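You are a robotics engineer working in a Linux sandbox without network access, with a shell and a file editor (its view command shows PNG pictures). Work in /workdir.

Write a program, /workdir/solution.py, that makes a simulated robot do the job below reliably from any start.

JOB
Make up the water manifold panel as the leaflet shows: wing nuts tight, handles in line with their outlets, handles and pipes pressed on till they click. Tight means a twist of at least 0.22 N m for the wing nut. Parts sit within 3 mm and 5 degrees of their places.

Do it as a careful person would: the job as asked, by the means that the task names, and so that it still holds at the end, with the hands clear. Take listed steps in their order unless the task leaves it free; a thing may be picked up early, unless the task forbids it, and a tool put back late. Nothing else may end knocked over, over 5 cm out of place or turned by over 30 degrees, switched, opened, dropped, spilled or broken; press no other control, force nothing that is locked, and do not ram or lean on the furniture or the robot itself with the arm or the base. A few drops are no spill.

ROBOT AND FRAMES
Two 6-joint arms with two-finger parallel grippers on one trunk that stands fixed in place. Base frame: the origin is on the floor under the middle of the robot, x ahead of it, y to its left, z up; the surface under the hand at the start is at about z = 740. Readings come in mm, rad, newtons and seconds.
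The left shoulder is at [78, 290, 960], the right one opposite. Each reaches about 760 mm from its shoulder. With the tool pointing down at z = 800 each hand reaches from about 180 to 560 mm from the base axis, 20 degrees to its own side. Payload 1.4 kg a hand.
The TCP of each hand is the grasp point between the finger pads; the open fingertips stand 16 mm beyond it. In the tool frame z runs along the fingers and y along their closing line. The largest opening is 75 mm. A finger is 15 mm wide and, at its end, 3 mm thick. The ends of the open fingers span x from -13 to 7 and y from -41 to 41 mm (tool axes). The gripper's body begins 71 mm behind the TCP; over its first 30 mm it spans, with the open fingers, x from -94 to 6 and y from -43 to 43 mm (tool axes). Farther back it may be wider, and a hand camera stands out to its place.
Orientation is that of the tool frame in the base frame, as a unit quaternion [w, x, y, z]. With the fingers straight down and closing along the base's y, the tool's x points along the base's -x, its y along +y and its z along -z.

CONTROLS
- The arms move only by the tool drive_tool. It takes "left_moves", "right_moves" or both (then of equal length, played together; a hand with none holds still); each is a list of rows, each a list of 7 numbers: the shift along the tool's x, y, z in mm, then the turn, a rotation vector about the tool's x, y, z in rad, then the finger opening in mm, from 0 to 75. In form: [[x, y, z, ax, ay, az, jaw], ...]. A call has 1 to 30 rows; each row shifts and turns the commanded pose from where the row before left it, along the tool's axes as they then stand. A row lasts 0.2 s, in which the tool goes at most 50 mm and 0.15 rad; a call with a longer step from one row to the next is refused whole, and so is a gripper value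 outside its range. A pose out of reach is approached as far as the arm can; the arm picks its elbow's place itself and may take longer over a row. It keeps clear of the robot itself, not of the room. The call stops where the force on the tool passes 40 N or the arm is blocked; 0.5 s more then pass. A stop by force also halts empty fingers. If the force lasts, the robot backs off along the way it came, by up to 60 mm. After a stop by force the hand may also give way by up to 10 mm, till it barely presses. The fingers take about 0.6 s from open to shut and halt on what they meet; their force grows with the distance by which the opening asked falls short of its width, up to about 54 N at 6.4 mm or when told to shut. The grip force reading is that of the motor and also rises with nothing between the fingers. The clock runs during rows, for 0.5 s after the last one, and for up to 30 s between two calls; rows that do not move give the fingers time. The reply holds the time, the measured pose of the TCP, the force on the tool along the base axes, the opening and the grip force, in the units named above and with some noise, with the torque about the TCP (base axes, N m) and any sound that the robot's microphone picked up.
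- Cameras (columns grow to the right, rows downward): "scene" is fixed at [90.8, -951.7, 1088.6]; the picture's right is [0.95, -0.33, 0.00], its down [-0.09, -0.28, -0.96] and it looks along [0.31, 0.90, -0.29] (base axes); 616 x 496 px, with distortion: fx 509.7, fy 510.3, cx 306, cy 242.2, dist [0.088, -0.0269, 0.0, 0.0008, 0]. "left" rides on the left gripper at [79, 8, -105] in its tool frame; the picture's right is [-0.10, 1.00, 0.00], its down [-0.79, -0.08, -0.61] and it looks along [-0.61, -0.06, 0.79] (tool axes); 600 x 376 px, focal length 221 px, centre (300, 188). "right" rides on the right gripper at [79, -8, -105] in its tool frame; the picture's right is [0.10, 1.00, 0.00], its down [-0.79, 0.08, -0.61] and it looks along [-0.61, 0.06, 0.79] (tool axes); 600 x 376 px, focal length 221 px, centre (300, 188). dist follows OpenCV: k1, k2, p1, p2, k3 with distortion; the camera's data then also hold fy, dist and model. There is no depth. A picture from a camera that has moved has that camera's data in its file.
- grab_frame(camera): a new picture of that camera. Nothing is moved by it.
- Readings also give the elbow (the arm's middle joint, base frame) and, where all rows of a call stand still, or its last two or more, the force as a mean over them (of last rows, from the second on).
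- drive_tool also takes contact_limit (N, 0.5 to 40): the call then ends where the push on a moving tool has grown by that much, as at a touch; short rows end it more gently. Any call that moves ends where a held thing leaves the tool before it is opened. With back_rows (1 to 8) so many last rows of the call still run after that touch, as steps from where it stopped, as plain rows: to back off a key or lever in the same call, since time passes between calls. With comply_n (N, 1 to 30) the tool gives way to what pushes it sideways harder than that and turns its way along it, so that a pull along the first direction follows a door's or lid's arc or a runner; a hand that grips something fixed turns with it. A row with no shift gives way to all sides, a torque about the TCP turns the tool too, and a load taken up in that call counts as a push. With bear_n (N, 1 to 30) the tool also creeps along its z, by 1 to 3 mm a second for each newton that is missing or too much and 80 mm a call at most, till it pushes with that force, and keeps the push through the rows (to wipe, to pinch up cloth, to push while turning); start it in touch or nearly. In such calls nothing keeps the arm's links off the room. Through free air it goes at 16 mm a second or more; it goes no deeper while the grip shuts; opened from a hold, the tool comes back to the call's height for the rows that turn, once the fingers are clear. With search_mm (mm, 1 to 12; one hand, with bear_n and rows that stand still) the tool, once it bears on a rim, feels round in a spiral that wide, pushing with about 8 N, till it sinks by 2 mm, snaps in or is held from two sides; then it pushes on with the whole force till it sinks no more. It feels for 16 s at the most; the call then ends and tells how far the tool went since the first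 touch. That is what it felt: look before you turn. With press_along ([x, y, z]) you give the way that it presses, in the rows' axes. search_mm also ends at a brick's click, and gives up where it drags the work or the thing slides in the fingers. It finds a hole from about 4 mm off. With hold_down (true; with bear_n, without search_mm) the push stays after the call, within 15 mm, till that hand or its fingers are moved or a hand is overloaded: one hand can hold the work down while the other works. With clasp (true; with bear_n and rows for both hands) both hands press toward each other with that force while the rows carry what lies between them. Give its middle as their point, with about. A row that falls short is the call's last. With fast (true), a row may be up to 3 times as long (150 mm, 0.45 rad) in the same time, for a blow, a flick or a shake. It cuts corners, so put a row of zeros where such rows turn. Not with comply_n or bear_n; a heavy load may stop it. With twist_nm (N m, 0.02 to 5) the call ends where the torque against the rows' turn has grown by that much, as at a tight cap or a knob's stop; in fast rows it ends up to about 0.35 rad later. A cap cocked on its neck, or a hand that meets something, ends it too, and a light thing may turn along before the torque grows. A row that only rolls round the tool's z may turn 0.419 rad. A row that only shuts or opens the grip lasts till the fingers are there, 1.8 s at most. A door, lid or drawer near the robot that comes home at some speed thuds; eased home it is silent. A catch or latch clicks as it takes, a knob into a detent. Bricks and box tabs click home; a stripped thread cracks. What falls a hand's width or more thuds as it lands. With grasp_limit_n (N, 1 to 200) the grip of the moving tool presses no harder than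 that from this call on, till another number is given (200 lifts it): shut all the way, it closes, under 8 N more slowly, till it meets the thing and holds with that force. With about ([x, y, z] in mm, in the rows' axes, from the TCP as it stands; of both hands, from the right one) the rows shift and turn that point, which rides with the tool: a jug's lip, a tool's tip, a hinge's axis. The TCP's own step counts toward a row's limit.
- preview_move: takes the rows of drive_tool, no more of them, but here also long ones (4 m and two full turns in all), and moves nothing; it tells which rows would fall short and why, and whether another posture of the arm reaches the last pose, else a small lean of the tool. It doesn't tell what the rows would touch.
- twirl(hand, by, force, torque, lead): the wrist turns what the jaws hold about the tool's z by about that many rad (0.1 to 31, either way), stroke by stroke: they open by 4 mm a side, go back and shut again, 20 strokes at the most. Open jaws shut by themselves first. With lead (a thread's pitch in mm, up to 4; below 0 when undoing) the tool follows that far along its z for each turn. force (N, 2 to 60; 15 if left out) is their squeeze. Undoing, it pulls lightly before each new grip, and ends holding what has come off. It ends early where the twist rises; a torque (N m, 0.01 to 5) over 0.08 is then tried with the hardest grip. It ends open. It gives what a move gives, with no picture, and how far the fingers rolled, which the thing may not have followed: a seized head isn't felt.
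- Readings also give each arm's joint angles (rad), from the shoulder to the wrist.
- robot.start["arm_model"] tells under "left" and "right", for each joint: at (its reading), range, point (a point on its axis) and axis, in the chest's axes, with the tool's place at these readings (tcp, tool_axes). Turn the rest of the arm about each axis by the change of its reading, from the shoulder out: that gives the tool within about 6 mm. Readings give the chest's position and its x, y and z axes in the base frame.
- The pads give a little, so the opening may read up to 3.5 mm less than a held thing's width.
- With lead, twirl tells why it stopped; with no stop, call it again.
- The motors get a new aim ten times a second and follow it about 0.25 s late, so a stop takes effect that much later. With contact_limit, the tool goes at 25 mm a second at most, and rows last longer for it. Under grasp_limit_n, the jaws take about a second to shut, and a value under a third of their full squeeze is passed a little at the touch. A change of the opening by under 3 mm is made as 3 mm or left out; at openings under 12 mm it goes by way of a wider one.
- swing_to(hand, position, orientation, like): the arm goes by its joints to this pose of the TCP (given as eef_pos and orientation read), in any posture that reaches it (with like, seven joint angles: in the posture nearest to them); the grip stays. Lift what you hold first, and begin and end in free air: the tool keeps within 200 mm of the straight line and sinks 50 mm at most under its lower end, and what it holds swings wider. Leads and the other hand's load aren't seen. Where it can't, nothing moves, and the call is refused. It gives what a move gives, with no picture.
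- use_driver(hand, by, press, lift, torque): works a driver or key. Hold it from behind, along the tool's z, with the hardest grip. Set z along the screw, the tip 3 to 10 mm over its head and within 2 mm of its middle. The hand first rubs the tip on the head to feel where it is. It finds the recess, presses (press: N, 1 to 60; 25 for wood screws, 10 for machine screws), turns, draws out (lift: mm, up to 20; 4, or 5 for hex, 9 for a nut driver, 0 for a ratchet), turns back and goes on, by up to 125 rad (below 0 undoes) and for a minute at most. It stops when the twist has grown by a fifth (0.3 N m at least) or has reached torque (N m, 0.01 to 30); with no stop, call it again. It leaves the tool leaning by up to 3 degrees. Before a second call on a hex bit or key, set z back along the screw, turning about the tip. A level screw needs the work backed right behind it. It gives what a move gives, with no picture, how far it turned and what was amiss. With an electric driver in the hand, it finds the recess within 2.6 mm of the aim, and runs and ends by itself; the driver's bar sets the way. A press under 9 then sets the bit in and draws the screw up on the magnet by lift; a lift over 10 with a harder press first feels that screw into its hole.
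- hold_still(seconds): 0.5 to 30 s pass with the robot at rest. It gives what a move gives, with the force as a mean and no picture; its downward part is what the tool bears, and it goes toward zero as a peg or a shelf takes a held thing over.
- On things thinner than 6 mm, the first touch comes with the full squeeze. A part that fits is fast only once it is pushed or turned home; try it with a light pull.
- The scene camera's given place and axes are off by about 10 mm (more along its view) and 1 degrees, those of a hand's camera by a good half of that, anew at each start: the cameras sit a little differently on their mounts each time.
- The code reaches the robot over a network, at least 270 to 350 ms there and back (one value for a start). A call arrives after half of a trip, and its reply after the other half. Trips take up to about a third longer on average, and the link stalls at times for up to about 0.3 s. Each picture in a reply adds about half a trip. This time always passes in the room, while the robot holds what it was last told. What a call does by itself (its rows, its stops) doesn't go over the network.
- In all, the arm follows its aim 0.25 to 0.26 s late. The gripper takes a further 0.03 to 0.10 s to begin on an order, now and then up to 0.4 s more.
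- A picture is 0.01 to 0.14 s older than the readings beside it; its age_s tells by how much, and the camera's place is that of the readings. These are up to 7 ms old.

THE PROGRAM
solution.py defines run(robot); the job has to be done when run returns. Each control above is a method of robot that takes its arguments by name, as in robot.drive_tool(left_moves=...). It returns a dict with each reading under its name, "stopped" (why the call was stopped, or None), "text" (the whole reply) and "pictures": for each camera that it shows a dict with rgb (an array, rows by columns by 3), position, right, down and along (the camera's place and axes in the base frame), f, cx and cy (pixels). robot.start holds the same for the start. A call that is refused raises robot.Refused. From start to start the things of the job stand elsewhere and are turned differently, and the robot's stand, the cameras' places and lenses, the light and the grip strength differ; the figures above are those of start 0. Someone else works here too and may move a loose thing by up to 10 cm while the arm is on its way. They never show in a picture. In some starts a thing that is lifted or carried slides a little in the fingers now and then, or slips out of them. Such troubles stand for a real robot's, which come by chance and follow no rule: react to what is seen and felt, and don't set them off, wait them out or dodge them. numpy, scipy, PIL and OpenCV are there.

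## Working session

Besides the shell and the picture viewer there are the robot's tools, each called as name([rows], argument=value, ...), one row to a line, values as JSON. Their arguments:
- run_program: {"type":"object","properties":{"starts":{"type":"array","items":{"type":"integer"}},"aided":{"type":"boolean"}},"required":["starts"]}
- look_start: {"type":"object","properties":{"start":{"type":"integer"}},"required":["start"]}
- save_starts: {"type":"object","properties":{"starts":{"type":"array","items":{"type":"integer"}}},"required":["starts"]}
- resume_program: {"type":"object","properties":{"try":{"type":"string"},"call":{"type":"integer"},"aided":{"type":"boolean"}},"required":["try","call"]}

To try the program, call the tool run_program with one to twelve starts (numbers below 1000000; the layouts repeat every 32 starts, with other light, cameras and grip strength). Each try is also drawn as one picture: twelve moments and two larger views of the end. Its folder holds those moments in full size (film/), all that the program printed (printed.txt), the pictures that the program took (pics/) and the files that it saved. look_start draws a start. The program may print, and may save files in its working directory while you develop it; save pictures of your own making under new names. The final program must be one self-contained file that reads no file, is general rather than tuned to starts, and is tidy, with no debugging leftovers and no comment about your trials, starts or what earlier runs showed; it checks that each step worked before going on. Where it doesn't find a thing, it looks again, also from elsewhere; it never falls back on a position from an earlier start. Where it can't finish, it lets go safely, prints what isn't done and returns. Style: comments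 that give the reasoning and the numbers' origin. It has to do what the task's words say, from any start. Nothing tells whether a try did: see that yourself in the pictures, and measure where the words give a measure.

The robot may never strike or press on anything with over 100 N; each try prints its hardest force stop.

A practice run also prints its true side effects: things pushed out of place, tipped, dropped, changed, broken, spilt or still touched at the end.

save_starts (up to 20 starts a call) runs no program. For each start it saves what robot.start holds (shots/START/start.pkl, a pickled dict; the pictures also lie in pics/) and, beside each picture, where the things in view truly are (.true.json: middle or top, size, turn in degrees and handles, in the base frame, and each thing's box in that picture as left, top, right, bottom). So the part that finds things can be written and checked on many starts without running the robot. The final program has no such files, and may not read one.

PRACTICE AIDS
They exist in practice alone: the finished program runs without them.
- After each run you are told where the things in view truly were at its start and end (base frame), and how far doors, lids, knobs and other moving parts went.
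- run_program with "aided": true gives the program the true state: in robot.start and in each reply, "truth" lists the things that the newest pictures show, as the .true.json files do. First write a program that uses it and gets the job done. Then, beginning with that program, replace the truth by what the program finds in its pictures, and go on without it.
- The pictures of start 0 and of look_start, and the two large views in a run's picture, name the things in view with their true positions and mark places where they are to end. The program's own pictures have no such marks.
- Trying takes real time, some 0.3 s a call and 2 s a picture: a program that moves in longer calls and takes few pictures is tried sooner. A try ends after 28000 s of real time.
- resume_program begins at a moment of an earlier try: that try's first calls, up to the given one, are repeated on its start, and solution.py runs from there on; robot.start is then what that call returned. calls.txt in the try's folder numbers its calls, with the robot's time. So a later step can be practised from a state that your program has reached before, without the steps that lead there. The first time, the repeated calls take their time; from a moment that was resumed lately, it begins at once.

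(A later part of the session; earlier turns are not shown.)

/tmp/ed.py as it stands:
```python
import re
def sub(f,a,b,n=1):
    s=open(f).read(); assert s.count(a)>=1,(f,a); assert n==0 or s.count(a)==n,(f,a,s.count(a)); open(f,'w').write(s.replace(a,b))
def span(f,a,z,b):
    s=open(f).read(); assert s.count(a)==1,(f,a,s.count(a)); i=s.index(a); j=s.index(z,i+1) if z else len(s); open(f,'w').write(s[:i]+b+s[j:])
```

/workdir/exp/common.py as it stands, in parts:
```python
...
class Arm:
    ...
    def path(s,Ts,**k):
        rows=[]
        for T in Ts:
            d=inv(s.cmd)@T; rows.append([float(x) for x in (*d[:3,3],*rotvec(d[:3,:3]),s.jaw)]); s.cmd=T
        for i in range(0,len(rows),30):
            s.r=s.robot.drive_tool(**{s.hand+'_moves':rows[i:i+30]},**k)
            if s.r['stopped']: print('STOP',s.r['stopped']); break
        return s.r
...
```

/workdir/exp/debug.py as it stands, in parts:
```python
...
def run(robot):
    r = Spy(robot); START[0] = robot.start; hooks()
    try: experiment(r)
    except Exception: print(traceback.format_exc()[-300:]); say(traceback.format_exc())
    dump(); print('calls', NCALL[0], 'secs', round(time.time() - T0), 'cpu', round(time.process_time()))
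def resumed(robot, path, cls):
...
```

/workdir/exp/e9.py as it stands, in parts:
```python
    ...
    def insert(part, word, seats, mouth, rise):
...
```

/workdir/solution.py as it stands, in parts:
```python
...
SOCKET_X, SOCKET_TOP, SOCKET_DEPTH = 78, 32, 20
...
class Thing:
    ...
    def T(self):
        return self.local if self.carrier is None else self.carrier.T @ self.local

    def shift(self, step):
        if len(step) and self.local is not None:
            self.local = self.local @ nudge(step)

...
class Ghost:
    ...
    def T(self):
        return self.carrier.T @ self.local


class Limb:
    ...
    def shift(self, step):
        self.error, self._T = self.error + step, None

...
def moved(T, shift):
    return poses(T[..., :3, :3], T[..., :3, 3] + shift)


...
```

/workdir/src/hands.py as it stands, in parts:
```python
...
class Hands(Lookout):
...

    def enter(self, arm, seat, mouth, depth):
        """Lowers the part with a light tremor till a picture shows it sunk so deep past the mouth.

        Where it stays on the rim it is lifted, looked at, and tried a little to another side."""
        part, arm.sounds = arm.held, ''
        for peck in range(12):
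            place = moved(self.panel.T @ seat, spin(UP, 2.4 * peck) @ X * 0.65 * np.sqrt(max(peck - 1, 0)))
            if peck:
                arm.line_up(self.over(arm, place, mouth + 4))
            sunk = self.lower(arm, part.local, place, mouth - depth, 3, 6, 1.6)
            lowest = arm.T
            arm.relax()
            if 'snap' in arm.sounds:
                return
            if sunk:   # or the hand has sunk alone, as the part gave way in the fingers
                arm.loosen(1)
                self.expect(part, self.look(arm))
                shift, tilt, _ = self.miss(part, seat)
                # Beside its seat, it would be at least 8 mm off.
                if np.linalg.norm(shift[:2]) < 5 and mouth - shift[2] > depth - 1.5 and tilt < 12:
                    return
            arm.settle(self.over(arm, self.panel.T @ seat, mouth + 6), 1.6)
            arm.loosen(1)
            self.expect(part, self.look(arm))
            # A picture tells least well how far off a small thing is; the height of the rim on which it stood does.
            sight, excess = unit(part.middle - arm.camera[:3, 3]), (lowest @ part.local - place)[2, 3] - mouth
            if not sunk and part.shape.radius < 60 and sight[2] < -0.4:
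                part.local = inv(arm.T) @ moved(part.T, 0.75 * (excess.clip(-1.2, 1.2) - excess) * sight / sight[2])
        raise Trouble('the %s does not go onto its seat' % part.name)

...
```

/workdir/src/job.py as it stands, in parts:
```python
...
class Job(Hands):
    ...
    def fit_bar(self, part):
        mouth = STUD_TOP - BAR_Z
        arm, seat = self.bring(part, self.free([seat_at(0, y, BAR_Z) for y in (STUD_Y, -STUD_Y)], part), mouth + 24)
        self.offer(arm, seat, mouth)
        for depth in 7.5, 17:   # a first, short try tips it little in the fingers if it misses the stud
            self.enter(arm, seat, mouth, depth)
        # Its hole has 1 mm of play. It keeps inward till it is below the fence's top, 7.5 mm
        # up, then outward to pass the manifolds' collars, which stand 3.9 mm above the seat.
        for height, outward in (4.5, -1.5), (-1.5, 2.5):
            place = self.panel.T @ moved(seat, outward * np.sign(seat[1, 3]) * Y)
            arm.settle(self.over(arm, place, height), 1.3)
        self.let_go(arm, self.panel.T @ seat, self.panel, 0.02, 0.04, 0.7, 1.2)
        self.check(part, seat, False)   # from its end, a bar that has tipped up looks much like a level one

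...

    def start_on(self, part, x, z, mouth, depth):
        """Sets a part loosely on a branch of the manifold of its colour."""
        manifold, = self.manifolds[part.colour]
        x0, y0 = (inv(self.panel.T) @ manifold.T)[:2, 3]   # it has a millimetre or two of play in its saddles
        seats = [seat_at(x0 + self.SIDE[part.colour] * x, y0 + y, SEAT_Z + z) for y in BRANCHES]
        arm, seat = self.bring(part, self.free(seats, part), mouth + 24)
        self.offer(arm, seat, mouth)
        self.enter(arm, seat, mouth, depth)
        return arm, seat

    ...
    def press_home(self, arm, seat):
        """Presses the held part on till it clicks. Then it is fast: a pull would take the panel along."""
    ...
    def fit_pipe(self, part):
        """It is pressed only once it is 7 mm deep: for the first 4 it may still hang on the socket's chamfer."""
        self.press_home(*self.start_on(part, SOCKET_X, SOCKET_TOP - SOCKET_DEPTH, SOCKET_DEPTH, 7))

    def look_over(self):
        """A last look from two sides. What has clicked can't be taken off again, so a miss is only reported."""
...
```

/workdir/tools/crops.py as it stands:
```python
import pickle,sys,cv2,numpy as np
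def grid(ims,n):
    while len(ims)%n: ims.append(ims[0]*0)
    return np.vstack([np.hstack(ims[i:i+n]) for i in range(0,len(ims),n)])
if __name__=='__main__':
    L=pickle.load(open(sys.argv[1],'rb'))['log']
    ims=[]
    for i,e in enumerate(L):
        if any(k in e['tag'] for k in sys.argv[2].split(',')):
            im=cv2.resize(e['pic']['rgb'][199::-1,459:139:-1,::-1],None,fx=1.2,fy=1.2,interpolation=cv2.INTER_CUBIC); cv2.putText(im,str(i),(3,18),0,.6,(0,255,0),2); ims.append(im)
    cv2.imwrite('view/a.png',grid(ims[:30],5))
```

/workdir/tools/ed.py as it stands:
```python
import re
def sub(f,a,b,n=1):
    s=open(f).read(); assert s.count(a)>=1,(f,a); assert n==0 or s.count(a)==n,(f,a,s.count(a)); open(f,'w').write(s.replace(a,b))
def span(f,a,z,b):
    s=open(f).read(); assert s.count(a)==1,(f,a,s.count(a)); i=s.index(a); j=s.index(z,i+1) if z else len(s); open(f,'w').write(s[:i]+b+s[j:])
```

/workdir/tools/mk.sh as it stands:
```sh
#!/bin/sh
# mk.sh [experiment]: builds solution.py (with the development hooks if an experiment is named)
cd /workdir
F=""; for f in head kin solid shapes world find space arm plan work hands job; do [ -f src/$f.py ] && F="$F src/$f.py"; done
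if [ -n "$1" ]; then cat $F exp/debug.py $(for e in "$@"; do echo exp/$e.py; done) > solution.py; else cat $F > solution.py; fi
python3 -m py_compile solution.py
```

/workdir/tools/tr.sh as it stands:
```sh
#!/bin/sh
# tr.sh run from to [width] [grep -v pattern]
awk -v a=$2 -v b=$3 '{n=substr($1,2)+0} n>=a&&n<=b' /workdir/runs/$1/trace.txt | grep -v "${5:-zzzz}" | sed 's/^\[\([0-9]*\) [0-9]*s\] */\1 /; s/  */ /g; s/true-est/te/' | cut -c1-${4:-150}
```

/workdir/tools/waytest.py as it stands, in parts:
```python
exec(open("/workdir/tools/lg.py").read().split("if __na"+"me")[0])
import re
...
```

```bash
cd /workdir; sh tools/tr.sh 035_start27 1425 1456 150 | head -30; OMP_NUM_THREADS=1 python3 tools/lg.py 035_start27 "[229,230,234,242]" "z=2,crop=(140,0,460,260),n=2"
```

```text
1426 look 228 r pan 0.93 redpip 0.81 [ 0.7 -2.1 48.1] t0.4 y-0.1 te [-4.3 -2.2 0.9] yaw 70 tilt 1
1427 settle r [ 1.6 -0.4 2.9 -0. -0.5 -0. ] lead [ 1. 1. 6. 0. -3. 2.]
1429 look 229 r pan 0.79 redhan 0.30 redpip 0.80 [ 3. -1.2 34.3] t0.6 y1.4 te [-3.3 -2.9 0.7] yaw 70 tilt 1
1430 settle r [-0.9 -0.1 -2.8 -0.2 0.4 0.2] lead [-0. -4. 0. -3. 2. 3.]
1431 settle r [-1.2 -0.2 -1.3 -0.2 0.1 0.1] lead [ -1. 4. -10. 3. -2. 1.]
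1432 settle r [-1.6 -0.6 -1.4 -0.2 0.2 0. ] lead [ -1. 4. -10. 0. -1. 1.]
1433 settle r [-0.4 0.7 -0.3 -0.1 -0.1 0.1] lead [-2. 2. -5. 4. -1. 1.]
1435 look 230 r pan 0.57 redhan 0.38 winnut 0.13 redpip 0.82 [-0.1 0. 23.7] t0.2 y-0.6 te [-3.7 -2.2 0.3] yaw 69 tilt 1
1436 down [ 2.8 -0.4 18.9] t0.6 y-0.3 push 0 F [-4.8, -1.9, 0.7] 
1437 down [ 4.4 1.8 16.2] t0.8 y-0.1 push 0 F [-2.6, -2.3, -1.7] 
1438 down [ 4.7 0.7 15.9] t0.8 y-0.0 push 0 F [-11.8, -4.9, -2.0] 
1439 down [ 4.4 2. 15. ] t0.8 y0.0 push 3 F [-0.7, -0.7, 1.0] 
1440 down [4.8 2.2 9.1] t0.9 y0.1 push 6 F [8.5, 4.0, 0.9] 
1443 look 231 r pan 0.60 redhan 0.36 redpip 0.90 [4.4 2.8 6.3] t0.8 y-0.4 te [-3.7 -2.5 0.7] yaw 69 tilt 1
1444 down [ 1.5 -1.1 25.8] t0.3 y-0.3 push 0 F [-7.5, -3.5, -1.7] 
1446 look 232 r pan 0.84 redhan 0.35 winnut 0.23 redpip 0.82 [ 0.7 0.2 27.1] t0.3 y0.7 te [-4.3 -2.2 0.8] yaw 70 tilt 1
1447 settle r [-0.4 -1.8 -1.2 -0.1 0.1 0. ] lead [ 3. 4. -12. 4. 2. 2.]
1448 settle r [-1.1 0.3 -2.6 -0.2 0.4 -0.1] lead [-2. -4. -0. -3. -2. -3.]
1449 settle r [-1.5 -1.2 -2.1 -0.2 0.3 -0.1] lead [ 0. 3. -12. 1. -1. -1.]
1450 settle r [-0.5 -0.6 0.2 0. -0.1 -0.1] lead [ 0. 8. -14. 8. -0. -0.]
1451 down [ 1.9 1.8 19.9] t0.5 y0.1 push 0 F [-10.4, -4.7, -2.1] 
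1452 down [ 4.1 3. 17.3] t1.1 y0.1 push 0 F [-6.8, -4.2, -3.6] 
1453 down [ 3.7 2.3 16.9] t0.9 y-0.0 push 0 F [-11.6, -5.2, -2.2] 
1454 down [ 4.6 2. 12.3] t0.8 y-0.1 push 3 F [10.5, 6.2, 1.5] 
```

View /workdir/view/a.png

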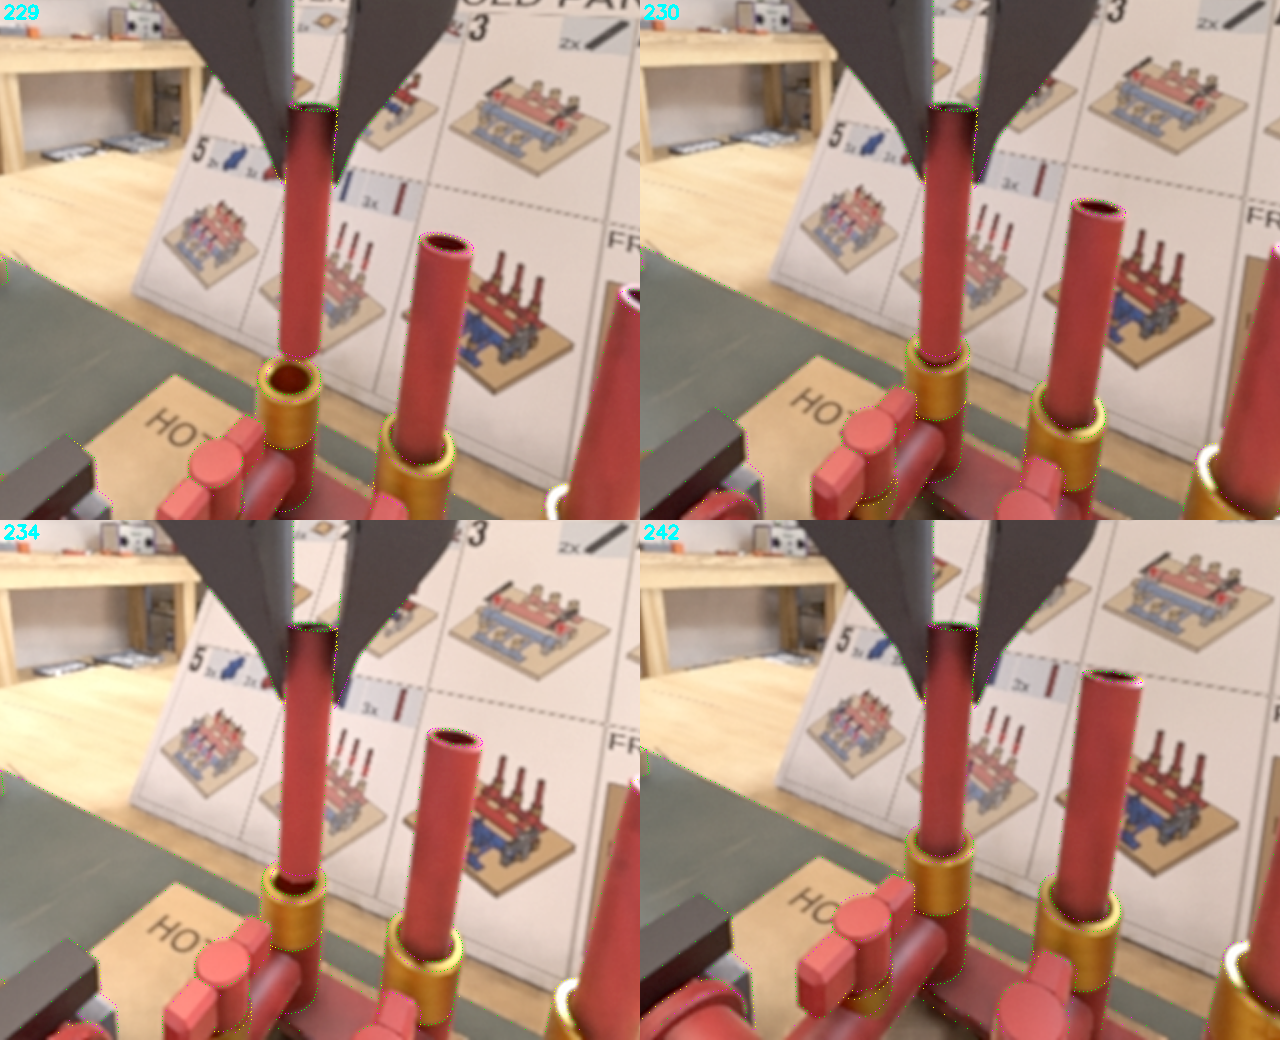

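```bash
cd /workdir; sh tools/tr.sh 035_start17 1225 1300 150 " settle" | head -32; echo; sh tools/tr.sh 035_start22 1390 1418 150 " settle"; echo; sh tools/tr.sh 035_start17 225 300 150 " settle" | head -40
```

```text
1225 press [3.7 1.4 0.7] t0.6 y0.1 push 21 F [-1.12, -0.03, 20.52] 
1226 press [ 4.1 1.7 -0.4] t0.6 y0.1 push 21 F [-1.38, -0.04, 20.15] 
1227 9 {} [553.2, -201.5, 859.6] F [-2.26, -0.23, 20.84] M [-0.22, 0.23, 0.02] o 14.7 ['heard: snap']
1227 press [ 5. 1.8 -1.5] t0.7 y0.2 push 21 F [-2.26, -0.23, 20.84] snap
1232 look 210 r pan 0.62 redpip 0.94 te [-4.6 -1.5 0.3] yaw 55 tilt 0
1232 MARK 16
1232 STEP fit_pipe blue pipe
1232 ROUTE blue pipe [445. 153. 798.] tilt 3 cost 3.4 left w 16 d 0 lean [27. 30.] goal 2 [ 349. -151. 809.] 1s
1238 look 211 l blupip 0.78 true?
1241 look 212 l blupip 0.62 true?
1244 grip [ 0.3 0. -0.3 0. -0.1 -0. ] 15.0
1247 look 213 l blupip 0.60 true?
1251 look 214 l pan 0.72 redhan 0.37 redhan 0.39 blupip 0.62 [ 3.6 -1.8 41.2] t5.9 y0.7 true?
1251 PRINT Trouble: the blue pipe has turned in the fingers too far to be put in place
1251 STEP fit_pipe blue pipe
1261 look 215 l pan 0.70 hotman 0.41 blupip 0.89 blupip 0.45 true?
1265 look 216 l pan 0.72 blupip 0.42 redhan 0.45 bluhan 0.44 
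1269 look 217 l pan 0.73 blupip 0.39 redhan 0.40 clabar 0.42 
1269 search blue pipe [363. 89. 797.] -> [361. 91. 798.] tilt 0 0.71
1269 ROUTE blue pipe [505. 156. 798.] tilt 2 cost 3.8 left w 16 d 9 lean [32. 30.] goal 2 [ 349. -151. 809.] 3s
1273 look 218 l pan 0.63 blupip 0.67 true?
1276 look 219 l pan 0.69 blupip 0.68 true?
1278 grip [-0.3 0.5 0.8 0. 0. -0.2] 15.0
1281 look 220 l pan 0.67 blupip 0.66 true?
1285 look 221 l pan 0.72 redhan 0.43 redhan 0.45 blupip 0.58 [-2.8 2.4 46.3] t0.7 y-0.5 true?
1288 look 222 l pan 0.64 blupip 0.65 [-1.8 2.8 26.5] t0.7 y0.9 true?
1291 look 223 l pan 0.67 blupip 0.64 [ 0.6 -0.2 25.5] t0.1 y0.4 true?
1292 down [ 0.4 -0.2 17.6] t0.1 y0.1 push 0 F [-2.3, 3.9, -2.2] 
1293 down [ 0.6 0.1 11.3] t0.1 y0.1 push 0 F [-0.5, 0.5, -3.1] 
1295 look 224 l pan 0.65 redhan 0.44 bluhan 0.44 blupip 0.63 [-0.3 -0.3 11.4] t0.7 y0.1 true?
1296 press [-1.1 0.2 6.8] t0.5 y0.0 push 0 F [-2.43, 4.58, 0.74] 
1297 press [-1.1 0. 4.9] t0.4 y0.1 push 0 F [0.92, -0.43, 2.25] 

1390 press [-5.2 -0.7 -3.3] t1.5 y0.1 push 21 F [1.3, 0.51, 21.34] 
1391 press [-5.1 -0.8 -3.3] t1.5 y0.1 push 21 F [-0.28, 1.51, 21.65] 
1392 9 {} [377.6, -55.9, 877.8] F [1.25, 0.73, 26.39] M [0.21, -0.07, 0.03] o 14.8 ['heard: snap']
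1392 press [-7.6 -0.1 -5.1] t1.9 y0.2 push 28 F [1.25, 0.73, 26.39] snap
1397 look 230 l pan 0.81 blupip 0.80 clabar 0.41 true?
1397 MARK 17
1397 STEP fit_pipe blue pipe
1401 look 231 l pan 0.77 
1405 look 232 l pan 0.78 blupip 0.41 
1405 ROUTE blue pipe [540. 250. 799.] tilt 2 cost 2.9 left w 16 d 0 lean [18. 20.] goal 1 [ 383. -102. 809.] 1s
1409 look 233 l pan 0.95 blupip 0.59 true?
1412 look 234 l blupip 0.57 true?
1414 grip [-0. -0.4 0.8 0. -0. 0.1] 14.8
1417 look 235 l blupip 0.77 true?
1417 PRINT Trouble: the blue pipe has turned in the fingers too far to be put in place
1417 STEP fit_pipe blue pipe

226 look 47 r pan 0.76 clabar 0.86 [ 2.2 1. 33.3] t6.2 y-0.3 te [-3.4 -0.8 1.9] yaw 0 tilt 4
231 down [ 0.9 0.7 19.9] t0.1 y-0.1 push 0 F [7.0, 2.6, -1.4] 
232 down [ 1.1 -0.1 14.4] t0.2 y-0.2 push 0 F [6.4, 2.6, -1.8] 
235 look 48 r pan 0.75 clabar 0.78 [ 1.6 -0.1 12. ] t0.2 y-0.2 te [-2.4 -0.8 2.1] yaw 0 tilt 3
236 down [1.3 0.1 5.9] t0.4 y-0.1 push 0 F [-4.4, -1.9, -2.5] 
238 look 49 r pan 0.75 clabar 0.74 [ 1. -0. 6.4] t0.2 y-0.2 te [-1.9 -0.9 1.7] yaw 0 tilt 3
239 down [ 1.4 -0.8 2.4] t0.5 y-0.3 push 0 F [2.7, 2.0, -2.9] 
240 down [ 1.3 2.1 -1.5] t0.2 y-0.1 push 0 F [5.5, 2.4, 3.8] 
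244 look 50 r pan 0.83 clabar 0.88 te [-1.1 -0.2 -0.5] yaw 0 tilt 0
244 CHECK clamp bar [0.2 0.2 0.6] t1.4 y-0.2 te [-1.1 -0.2 -0.5] yaw 0 tilt 0
248 look 51 r pan 0.68 clabar 0.86 te [-1.2 -0.3 -0.1] yaw 0 tilt 0
252 look 52 r pan 0.76 bluhan 0.37 clabar 0.78 te [-1.2 0. 0.1] yaw 0 tilt 0
252 PRINT Trouble: the clamp bar is not right on its seat
252 STEP fit_bar clamp bar
252 ROUTE clamp bar [ 422. -528. 760.] tilt 0 cost 2.4 right w 16 d 11.0 lean [10. 10.] goal 0 [ 469. -285. 812.] 1s
256 look 53 r clabar 0.74 te [ 1.3 -0.1 0.3] yaw -90 tilt 0
259 look 54 r clabar 0.79 te [ 1.4 -0. 0.5] yaw -90 tilt 0
262 grip [-0.4 -0.6 0. -0. -0.1 -0.1] 15.4
265 look 55 r clabar 0.88 te [0.9 1. 1.3] yaw -90 tilt 0
269 look 56 r pan 0.74 clabar 0.92 [-0.5 -0.4 51. ] t0.6 y-0.5 te [-0.7 -0.6 1.1] yaw 0 tilt 1
272 look 57 r pan 0.65 clabar 0.92 [ 0.1 0.2 36.6] t0.2 y0.1 te [-1.3 -0.3 1.5] yaw 0 tilt 1
278 look 58 r pan 0.62 clabar 0.91 [ 0.3 -0.2 29.5] t0.1 y-0.0 te [-0.6 -0.9 1.6] yaw 0 tilt 1
279 down [-2.3 -0.6 24.1] t0.5 y-0.0 push 0 F [-8.6, -0.4, 2.4] 
280 down [-2.6 0.3 23.6] t0.4 y-0.0 push 0 F [5.3, -0.2, 8.5] 
281 down [-1.9 -0.3 24.1] t0.2 y-0.0 push 3 F [0.4, -0.8, 7.5] 
282 down [-1.7 0.2 24.2] t0.2 y-0.0 push 6 F [-2.2, -1.3, 8.2] 
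284 down [ 0.3 -0. 30.4] t0.1 y-0.2 push 0 F [5.4, -1.2, -0.7] 
286 look 59 r pan 0.60 clabar 0.88 [ 0. -0.2 30.4] t0.0 y-0.0 te [-1.2 -0.8 1.7] yaw 0 tilt 1
288 down [ 1.2 -0.3 21.1] t0.3 y-0.1 push 0 F [-1.3, 0.2, -2.9] 
289 down [-0.1 0.4 16. ] t0.1 y0.1 push 0 F [-1.5, -0.9, -1.3] 
291 look 60 r pan 0.56 clabar 0.67 [ 0.2 -0.2 15.9] t0.1 y-0.1 te [-0.4 -0.9 1.2] yaw 0 tilt 1
292 down [-0.2 -0.7 8. ] t0.1 y-0.2 push 0 F [5.6, -0.8, -0.8] 
294 look 61 r pan 0.58 clabar 0.81 [ 0.1 -0.1 8.1] t0.1 y-0.0 te [-0.3 0. 1. ] yaw 0 tilt 1
295 down [1.6 0.9 3.8] t0.3 y-0.0 push 0 F [-6.7, -0.6, -1.5] 
296 down [ 0.3 -0.4 -0.8] t0.4 y0.0 push 0 F [-6.5, -0.2, -0.1] 
300 look 62 r pan 0.67 clabar 0.90 te [ 0.1 -0.7 -0.6] yaw 0 tilt 0
300 CHECK clamp bar [-0.5 -0.3 0.7] t1.8 y0.0 te [ 0.1 -0.7 -0.6] yaw 0 tilt 0
```

```bash
cd /workdir; sh tools/tr.sh 035_start13 105 175 170 " settle" | head -50; echo; sh tools/tr.sh 035_start27 1575 1834 150 " settle\| down\| press" | head -80
```

```text
108 look 21 r pan 0.92 
108 search blue handle [ 365. -244. 757.] -> [ 365. -243. 759.] tilt 41 0.68
108 ROUTE hot manifold [ 583. -441. 780.] tilt 0 cost 2.7 right w 30.4 d 8 lean [14. 14.] goal 0 [ 568. -218. 797.] 1s
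112 look 22 r pan 0.89 hotman 0.70 te [ 0. 0.1 -0.9] yaw -90 tilt 0
115 look 23 r pan 0.89 hotman 0.67 te [ 0.1 0.1 -1. ] yaw -90 tilt 0
119 grip [-0.2 0.7 -0.7 0.1 -0. 0.2] 29.8
122 look 24 r pan 0.90 hotman 0.60 te [ 0.6 -0.1 -0.8] yaw -90 tilt 1
124 22 {} [564.6, -372.3, 858.6] F [-0.8, 0.6, 0.1] M [-0.04, -0.01, 0.0] o 0.0 stopped in row 6 (right hand): the held thing left the tool; the commanded pose 
125 PRINT Trouble: the hot manifold slipped out of the fingers
125 STEP fit_manifold cold manifold
129 look 25 r pan 0.92 hotman 0.12 
133 look 26 r pan 0.75 hotman 0.12 
133 search hot manifold [ 612. -381. 762.] -> [ 589. -418. 780.] tilt 0 0.60
133 ROUTE cold manifold [576. 5. 780.] tilt 0 cost 6.5 right w 30.4 d 8 lean [31. 31.] goal 0 [ 509. -219. 797.] 2s
137 look 27 r pan 0.85 colman 0.15 te [ 23.6 -18.1 -1. ] yaw -89 tilt 0
137 PRINT Trouble: the cold manifold is not where I thought
137 STEP fit_manifold hot manifold
144 look 28 l pan 0.79 colman 0.04 
148 look 29 l pan 0.43 colman 0.03 
148 search cold manifold [575. 4. 780.] -> [601. -14. 779.] tilt 0 0.61
148 ROUTE hot manifold [ 589. -419. 780.] tilt 0 cost 4.6 right w 30.4 d 8 lean [14. 14.] goal 0 [ 569. -219. 797.] 1s
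154 look 30 r pan 0.84 hotman 0.69 te [ 0. 0.6 -1. ] yaw -83 tilt 0
157 look 31 r pan 0.85 hotman 0.66 te [ 0.1 0.6 -1.1] yaw -83 tilt 0
159 grip [-0.3 0.8 -0.2 -0.1 0.1 -0.2] 29.8
162 look 32 r pan 0.83 hotman 0.61 te [ 0.4 0.6 -1.5] yaw -83 tilt 1
166 look 33 r pan 0.90 hotman 0.71 [-1.3 -2.7 35.7] t0.5 y-1.0 te [-0.4 1. -2.1] yaw -1 tilt 1
169 look 34 r pan 0.80 hotman 0.71 [-2.2 0.9 19.9] t0.4 y-0.0 te [ 0.6 0.8 -2.2] yaw 0 tilt 1
173 look 35 r pan 0.80 hotman 0.73 [ 0.1 0.4 13.3] t0.1 y-0.1 te [ 0.3 0.4 -2. ] yaw 0 tilt 1
174 down [ 0.5 -0.1 6.2] t0.2 y0.0 push 0 F [-5.9, -0.9, -5.0] 
175 down [ 0.2 -0.1 3.8] t0.1 y0.1 push 0 F [-1.5, -1.0, -2.3] 

1575 look 247 r pan 0.70 redhan 0.42 redpip 0.76 [-1.6 -0.8 20.7] t0.6 y-0.3 te [-4.6 -2.3 1.3] yaw 70 tilt 2
1575 PRINT Trouble: the red pipe does not go onto its seat
1575 STEP fit_pipe blue pipe
1585 look 248 r pan 0.64 redpip 0.97 clabar 0.45 winnut 0.38 te [-6. 7.3 2.1] yaw -5 tilt 0
1589 look 249 r pan 0.80 redpip 0.03 
1593 look 250 r pan 0.76 redpip 0.08 redhan 0.29 
1593 search red pipe [ 438. -319. 797.] -> [ 433. -312. 799.] tilt 0 0.71
1593 ROUTE blue pipe [506. 261. 799.] tilt 1 cost 1.8 left w 16 d 0 lean [ 9. 10.] goal 2 [396. -36. 809.] 2s
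1599 look 251 l pan 0.79 blupip 0.85 blupip 0.41 true?
1602 look 252 l blupip 0.93 blupip 0.42 blupip 0.40 true?
1604 grip [-0.5 0.6 0. 0.1 0.1 0.1] 14.4
1607 look 253 l pan 0.92 blupip 0.76 true?
1611 look 254 l pan 0.85 blupip 0.82 [-0.2 -1.4 44.5] t0.6 y-0.8 true?
1614 look 255 l pan 0.82 bluhan 0.41 blupip 0.78 [-0.8 0.1 30.5] t0.2 y-0.8 true?
1617 look 256 l pan 0.79 blupip 0.78 [ 0.6 -0.3 25.9] t0.3 y-0.4 true?
1625 look 257 l pan 0.79 blupip 0.81 [ 1.3 -1.2 28.4] t0.5 y0.0 true?
1632 look 258 l pan 0.78 redhan 0.42 blupip 0.78 [0.2 0.8 9. ] t0.3 y-0.3 true?
1637 9 {} [388.9, -25.1, 878.7] F [-2.52, 1.16, 20.87] M [-0.25, 0.02, -0.02] o 14.8 ['heard: snap']
1642 look 259 l pan 0.82 blupip 0.86 redhan 0.44 true?
1642 MARK 16
1642 STEP fit_pipe blue pipe
1642 ROUTE blue pipe [566. 262. 799.] tilt 2 cost 2.3 left w 16 d 0 lean [18. 20.] goal 1 [396. -85. 809.] 1s
1646 look 260 l pan 0.85 blupip 0.92 true?
1649 look 261 l pan 0.86 blupip 0.95 true?
1654 grip [-1.1 0.8 -1.1 0.1 0.1 -0. ] 14.8
1657 look 262 l pan 0.89 blupip 0.38 blupip 0.93 true?
1661 look 263 l pan 0.89 blupip 0.86 [-1.6 -3.2 44.9] t0.9 y0.3 true?
1664 look 264 l pan 0.87 blupip 0.77 [ 0.2 -1.3 31.3] t0.2 y-0.0 true?
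1668 look 265 l pan 0.90 blupip 0.77 [-0.2 0.3 23.7] t0.2 y0.1 true?
1673 look 266 l pan 0.90 blupip 0.74 [ 0.6 -0.1 10.7] t0.1 y0.2 true?
1680 9 {} [390.1, -73.5, 873.0] F [-2.87, 2.31, 25.46] M [-0.31, 0.16, -0.12] o 14.8 ['heard: snap']
1685 look 267 l pan 0.87 blupip 0.95 true?
1685 MARK 17
1685 STEP fit_pipe blue pipe
1685 ROUTE blue pipe [626. 263. 799.] tilt 1 cost 4.5 left w 16 d 0 lean [29. 30.] goal 0 [ 396. -135. 809.] 2s
1690 look 268 l pan 0.89 blupip 0.68 te [ 0.8 -2.2 -0.1] yaw 0 tilt 0
1693 look 269 l pan 0.93 blupip 0.70 te [ 0.7 -2.1 0. ] yaw 0 tilt 0
1696 grip [-0.1 0.5 1.1 0.1 -0.2 -0.1] 15.2
1699 look 270 l pan 0.96 blupip 0.77 te [ 0.9 -1.9 0.3] yaw 0 tilt 1
1703 look 271 l pan 0.79 redhan 0.37 redhan 0.38 blupip 0.79 [ 6.3 -3.8 47.7] t0.9 y0.3 te [-1.4 2.7 0.2] yaw -60 tilt 1
1706 look 272 l pan 0.80 redhan 0.39 redhan 0.42 blupip 0.82 [-1.1 2.6 29.3] t0.6 y-0.7 te [-0.7 2.1 0.6] yaw -60 tilt 1
1711 look 273 l pan 0.83 redhan 0.39 redhan 0.39 blupip 0.79 [ 1.7 -1.3 27.6] t0.3 y-0.8 te [-1.1 2.4 0.3] yaw -60 tilt 0
1717 look 274 l pan 0.69 redhan 0.39 redhan 0.42 redhan 0.42 blupip 0.81 [-2.1 2.7 19.6] t0.8 y-1.2 te [-0.9 2.1 0.4] yaw -59 tilt 1
1720 look 275 l pan 0.75 redhan 0.45 redhan 0.38 redhan 0.41 blupip 0.80 [-0.4 0.4 24.7] t0.1 y1.3 te [-1.3 2. 0.3] yaw -58 tilt 1
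1725 look 276 l pan 0.85 redhan 0.43 redhan 0.40 blupip 0.75 [ 0.9 -1.1 11.7] t0.3 y-0.4 te [-1.5 2.2 0.2] yaw -59 tilt 0
1731 9 {} [386.8, -128.1, 874.8] F [-0.09, 0.47, 16.54] M [-0.14, 0.05, 0.03] o 15.2 ['heard: snap']
1736 look 277 l pan 0.72 blupip 0.82 redhan 0.42 bluhan 0.40 winnut 0.13 te [-1. 1.6 -0.4] yaw -59 tilt 0
1736 MARK 18
1736 STEP fit_pipe red pipe
1736 ROUTE red pipe [ 433. -315. 798.] tilt 1 cost 6.1 right w 16 d 9 lean [39. 40.] goal 0 [612. -34. 809.] 1s
1742 look 278 r pan 0.73 redpip 0.38 redpip 0.60 blupip 0.36 bluhan 0.45 clabar 0.38 te [-1.4 3.5 0.6] yaw -5 tilt 0
1745 look 279 r pan 0.71 redpip 0.78 blupip 0.11 bluhan 0.44 clabar 0.43 te [-4. -2.5 0.1] yaw -5 tilt 0
1745 PRINT Trouble: the red pipe lies otherwise than I planned for
1745 STEP fit_pipe red pipe
1747 ROUTE red pipe [ 435. -308. 799.] tilt 3 cost 6.5 right w 16 d 9 lean [43. 40.] goal 0 [613. -34. 809.] 2s
1751 look 280 r pan 0.78 redpip 0.35 redpip 0.84 clabar 0.34 te [-3.1 -2.7 0.2] yaw -5 tilt 0
1754 look 281 r pan 0.77 redpip 0.81 te [-2.9 -3.1 0.4] yaw -5 tilt 0
1759 grip [-1.3 -1.3 -1.6 -0. 0.3 0.1] 14.8
1762 look 282 r pan 0.82 redpip 0.38 redpip 0.90 te [-2.3 0.3 -1.7] yaw -5 tilt 0
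1766 look 283 r pan 0.90 redpip 0.87 [-3.5 2.5 43.3] t0.8 y2.5 te [-3.8 -2.1 -0.3] yaw -46 tilt 3
1769 look 284 r pan 0.70 redhan 0.25 redpip 0.79 [-1.9 -2.8 25.8] t2.0 y-2.2 te [-5.2 -2.3 -0.8] yaw -49 tilt 4
1775 look 285 r pan 0.74 redhan 0.18 redpip 0.76 [ 0.3 -0.6 27.1] t0.5 y2.0 te [-5.4 -2.8 -1.2] yaw -47 tilt 6
1781 look 286 r pan 0.70 redhan 0.39 redpip 0.86 [-1.9 -0.6 22.4] t0.7 y2.7 te [-5.5 -2.6 -0.4] yaw -49 tilt 6
1785 look 287 r pan 0.71 redhan 0.39 redpip 0.81 [ 0.3 0.3 25.3] t0.1 y1.1 te [-5.2 -3.2 -0.3] yaw -52 tilt 6
1792 look 288 r pan 0.61 redpip 0.90 [ 2. 0.8 10.6] t0.2 y-0.6 te [-6. -2.8 -0.7] yaw -54 tilt 6
1807 look 289 r pan 0.62 redpip 0.82 te [-0.2 -0.1 -0.4] yaw -56 tilt 0
1812 look 290 r pan 0.83 redpip 0.90 redhan 0.44 te [-0. -0.4 -0.4] yaw -56 tilt 0
1820 10 {} [599.0, -47.6, 898.4] F [-3.38, -1.8, 20.6] M [0.14, -0.22, 0.04] o 0.0 ['heard: snap']
1824 look 291 r pan 0.85 redpip 0.93 redhan 0.40 te [ 0.9 -1.4 -1.4] yaw -54 tilt 0
1824 MARK 19
1824 STEP look_over
1828 look 292 r pan 0.87 redpip 0.39 
1832 look 293 r pan 0.76 redpip 0.42 bluhan 0.37 
1832 MARK 20
1832 STEP park 
1832 STEP park 
1834 PRINT The panel is made up.
1834 PRINT calls 1834 secs 4812 cpu 378
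```

```bash
cd /workdir; cat > /tmp/e4.py <<'EOF'
import sys; sys.path.insert(0,'/workdir/tools')
from ed import *
sub('src/hands.py','def enter(self, arm, seat, mouth, depth):','def enter(self, arm, seat, mouth, depth, aside=5):')
sub('src/hands.py','''        Where it stays on the rim it is lifted, looked at, and tried a little to another side."""
''','''        Where it stays on the rim it is lifted, looked at, and tried a little to another side.
        It may seem to lie so far aside in mm; had it sunk beside its seat, it would be nearly twice as far."""
''')
sub('src/hands.py','''                # Beside its seat, it would be at least 8 mm off.
                if np.linalg.norm(shift[:2]) < 5 and mouth - shift[2] > depth - 1.5 and tilt < 12:
                    return
''','''                off = np.linalg.norm(shift[:2])
                if off < aside and mouth - shift[2] > depth - 1.5 and tilt < 12:
                    # The seat holds it to 2 mm; what is more is my own error, and would make me push it sideways.
                    error = self.panel.T[:3, :2] @ shift[:2] * (1 - 2 / max(off, 2))
                    part.local = inv(arm.T) @ moved(part.T, -error)
                    return
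''')
sub('src/job.py','''    def start_on(self, part, x, z, mouth, depth):''','''    def start_on(self, part, x, z, mouth, *how):''')
sub('src/job.py','''        self.enter(arm, seat, mouth, depth)
        return arm, seat''','''        self.enter(arm, seat, mouth, *how)
        return arm, seat''')
sub('src/job.py','''        """It is pressed only once it is 7 mm deep: for the first 4 it may still hang on the socket's chamfer."""
        self.press_home(*self.start_on(part, SOCKET_X, SOCKET_TOP - SOCKET_DEPTH, SOCKET_DEPTH, 7))''','''        """It is pressed only once it is 7 mm deep: for the first 4 it may still hang on the socket's chamfer.

        Seen from the side, only its width tells how far off it is, so it may seem to lie up to 9 mm aside."""
        self.press_home(*self.start_on(part, SOCKET_X, SOCKET_TOP - SOCKET_DEPTH, SOCKET_DEPTH, 7, 9))''')
sub('exp/debug.py',"'cpu', round(time.process_time()))","'cpu', round(time.process_time()), 'MB', __import__('resource').getrusage(0).ru_maxrss // 1000)")
EOF
python3 /tmp/e4.py; sh tools/mk.sh; awk 'length>120' solution.py | head; sh tools/mk.sh full; mkdir -p bak/ctx20b; cp src/*.py bak/ctx20b/; df -h /workdir | tail -1; du -sh runs; free -m
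```

```text
/dev/vda        252G  8.3G   73G  11% /
6.7G	runs
               total        used        free      shared  buff/cache   available
Mem:            3984         391        3260          13         594        3593
Swap:              0           0           0
```

```bash
cd /workdir; for d in runs/035_*; do echo $d $(stat -c %y $d/mark_01.pkl | cut -c12-19) $(stat -c %y $d/trace.txt | cut -c12-19) $(tail -1 $d/trace.txt); done; dmesg 2>/dev/null | grep -i "oom\|killed" | tail -3
```

```text
runs/035_start13 17:55:30 19:01:00 [1521 4236s] PRINT calls 1521 secs 4236 cpu 388
runs/035_start17 17:55:13 18:57:01 [1457 3998s] PRINT calls 1457 secs 3998 cpu 363
runs/035_start20 17:55:30 18:53:26 [1427 3763s] PRINT calls 1427 secs 3763 cpu 342
runs/035_start21 17:55:34 18:48:50 [1270 3490s] PRINT calls 1270 secs 3490 cpu 305
runs/035_start22 17:55:32 18:58:25 [1530 4063s] PRINT calls 1530 secs 4063 cpu 373
runs/035_start25 17:55:14 18:35:32 [981 2707s] PRINT calls 981 secs 2707 cpu 277
runs/035_start26 17:55:33 18:49:58 [1315 3573s] PRINT calls 1315 secs 3573 cpu 334
runs/035_start27 17:55:20 19:10:51 [1834 4812s] PRINT calls 1834 secs 4812 cpu 378
```

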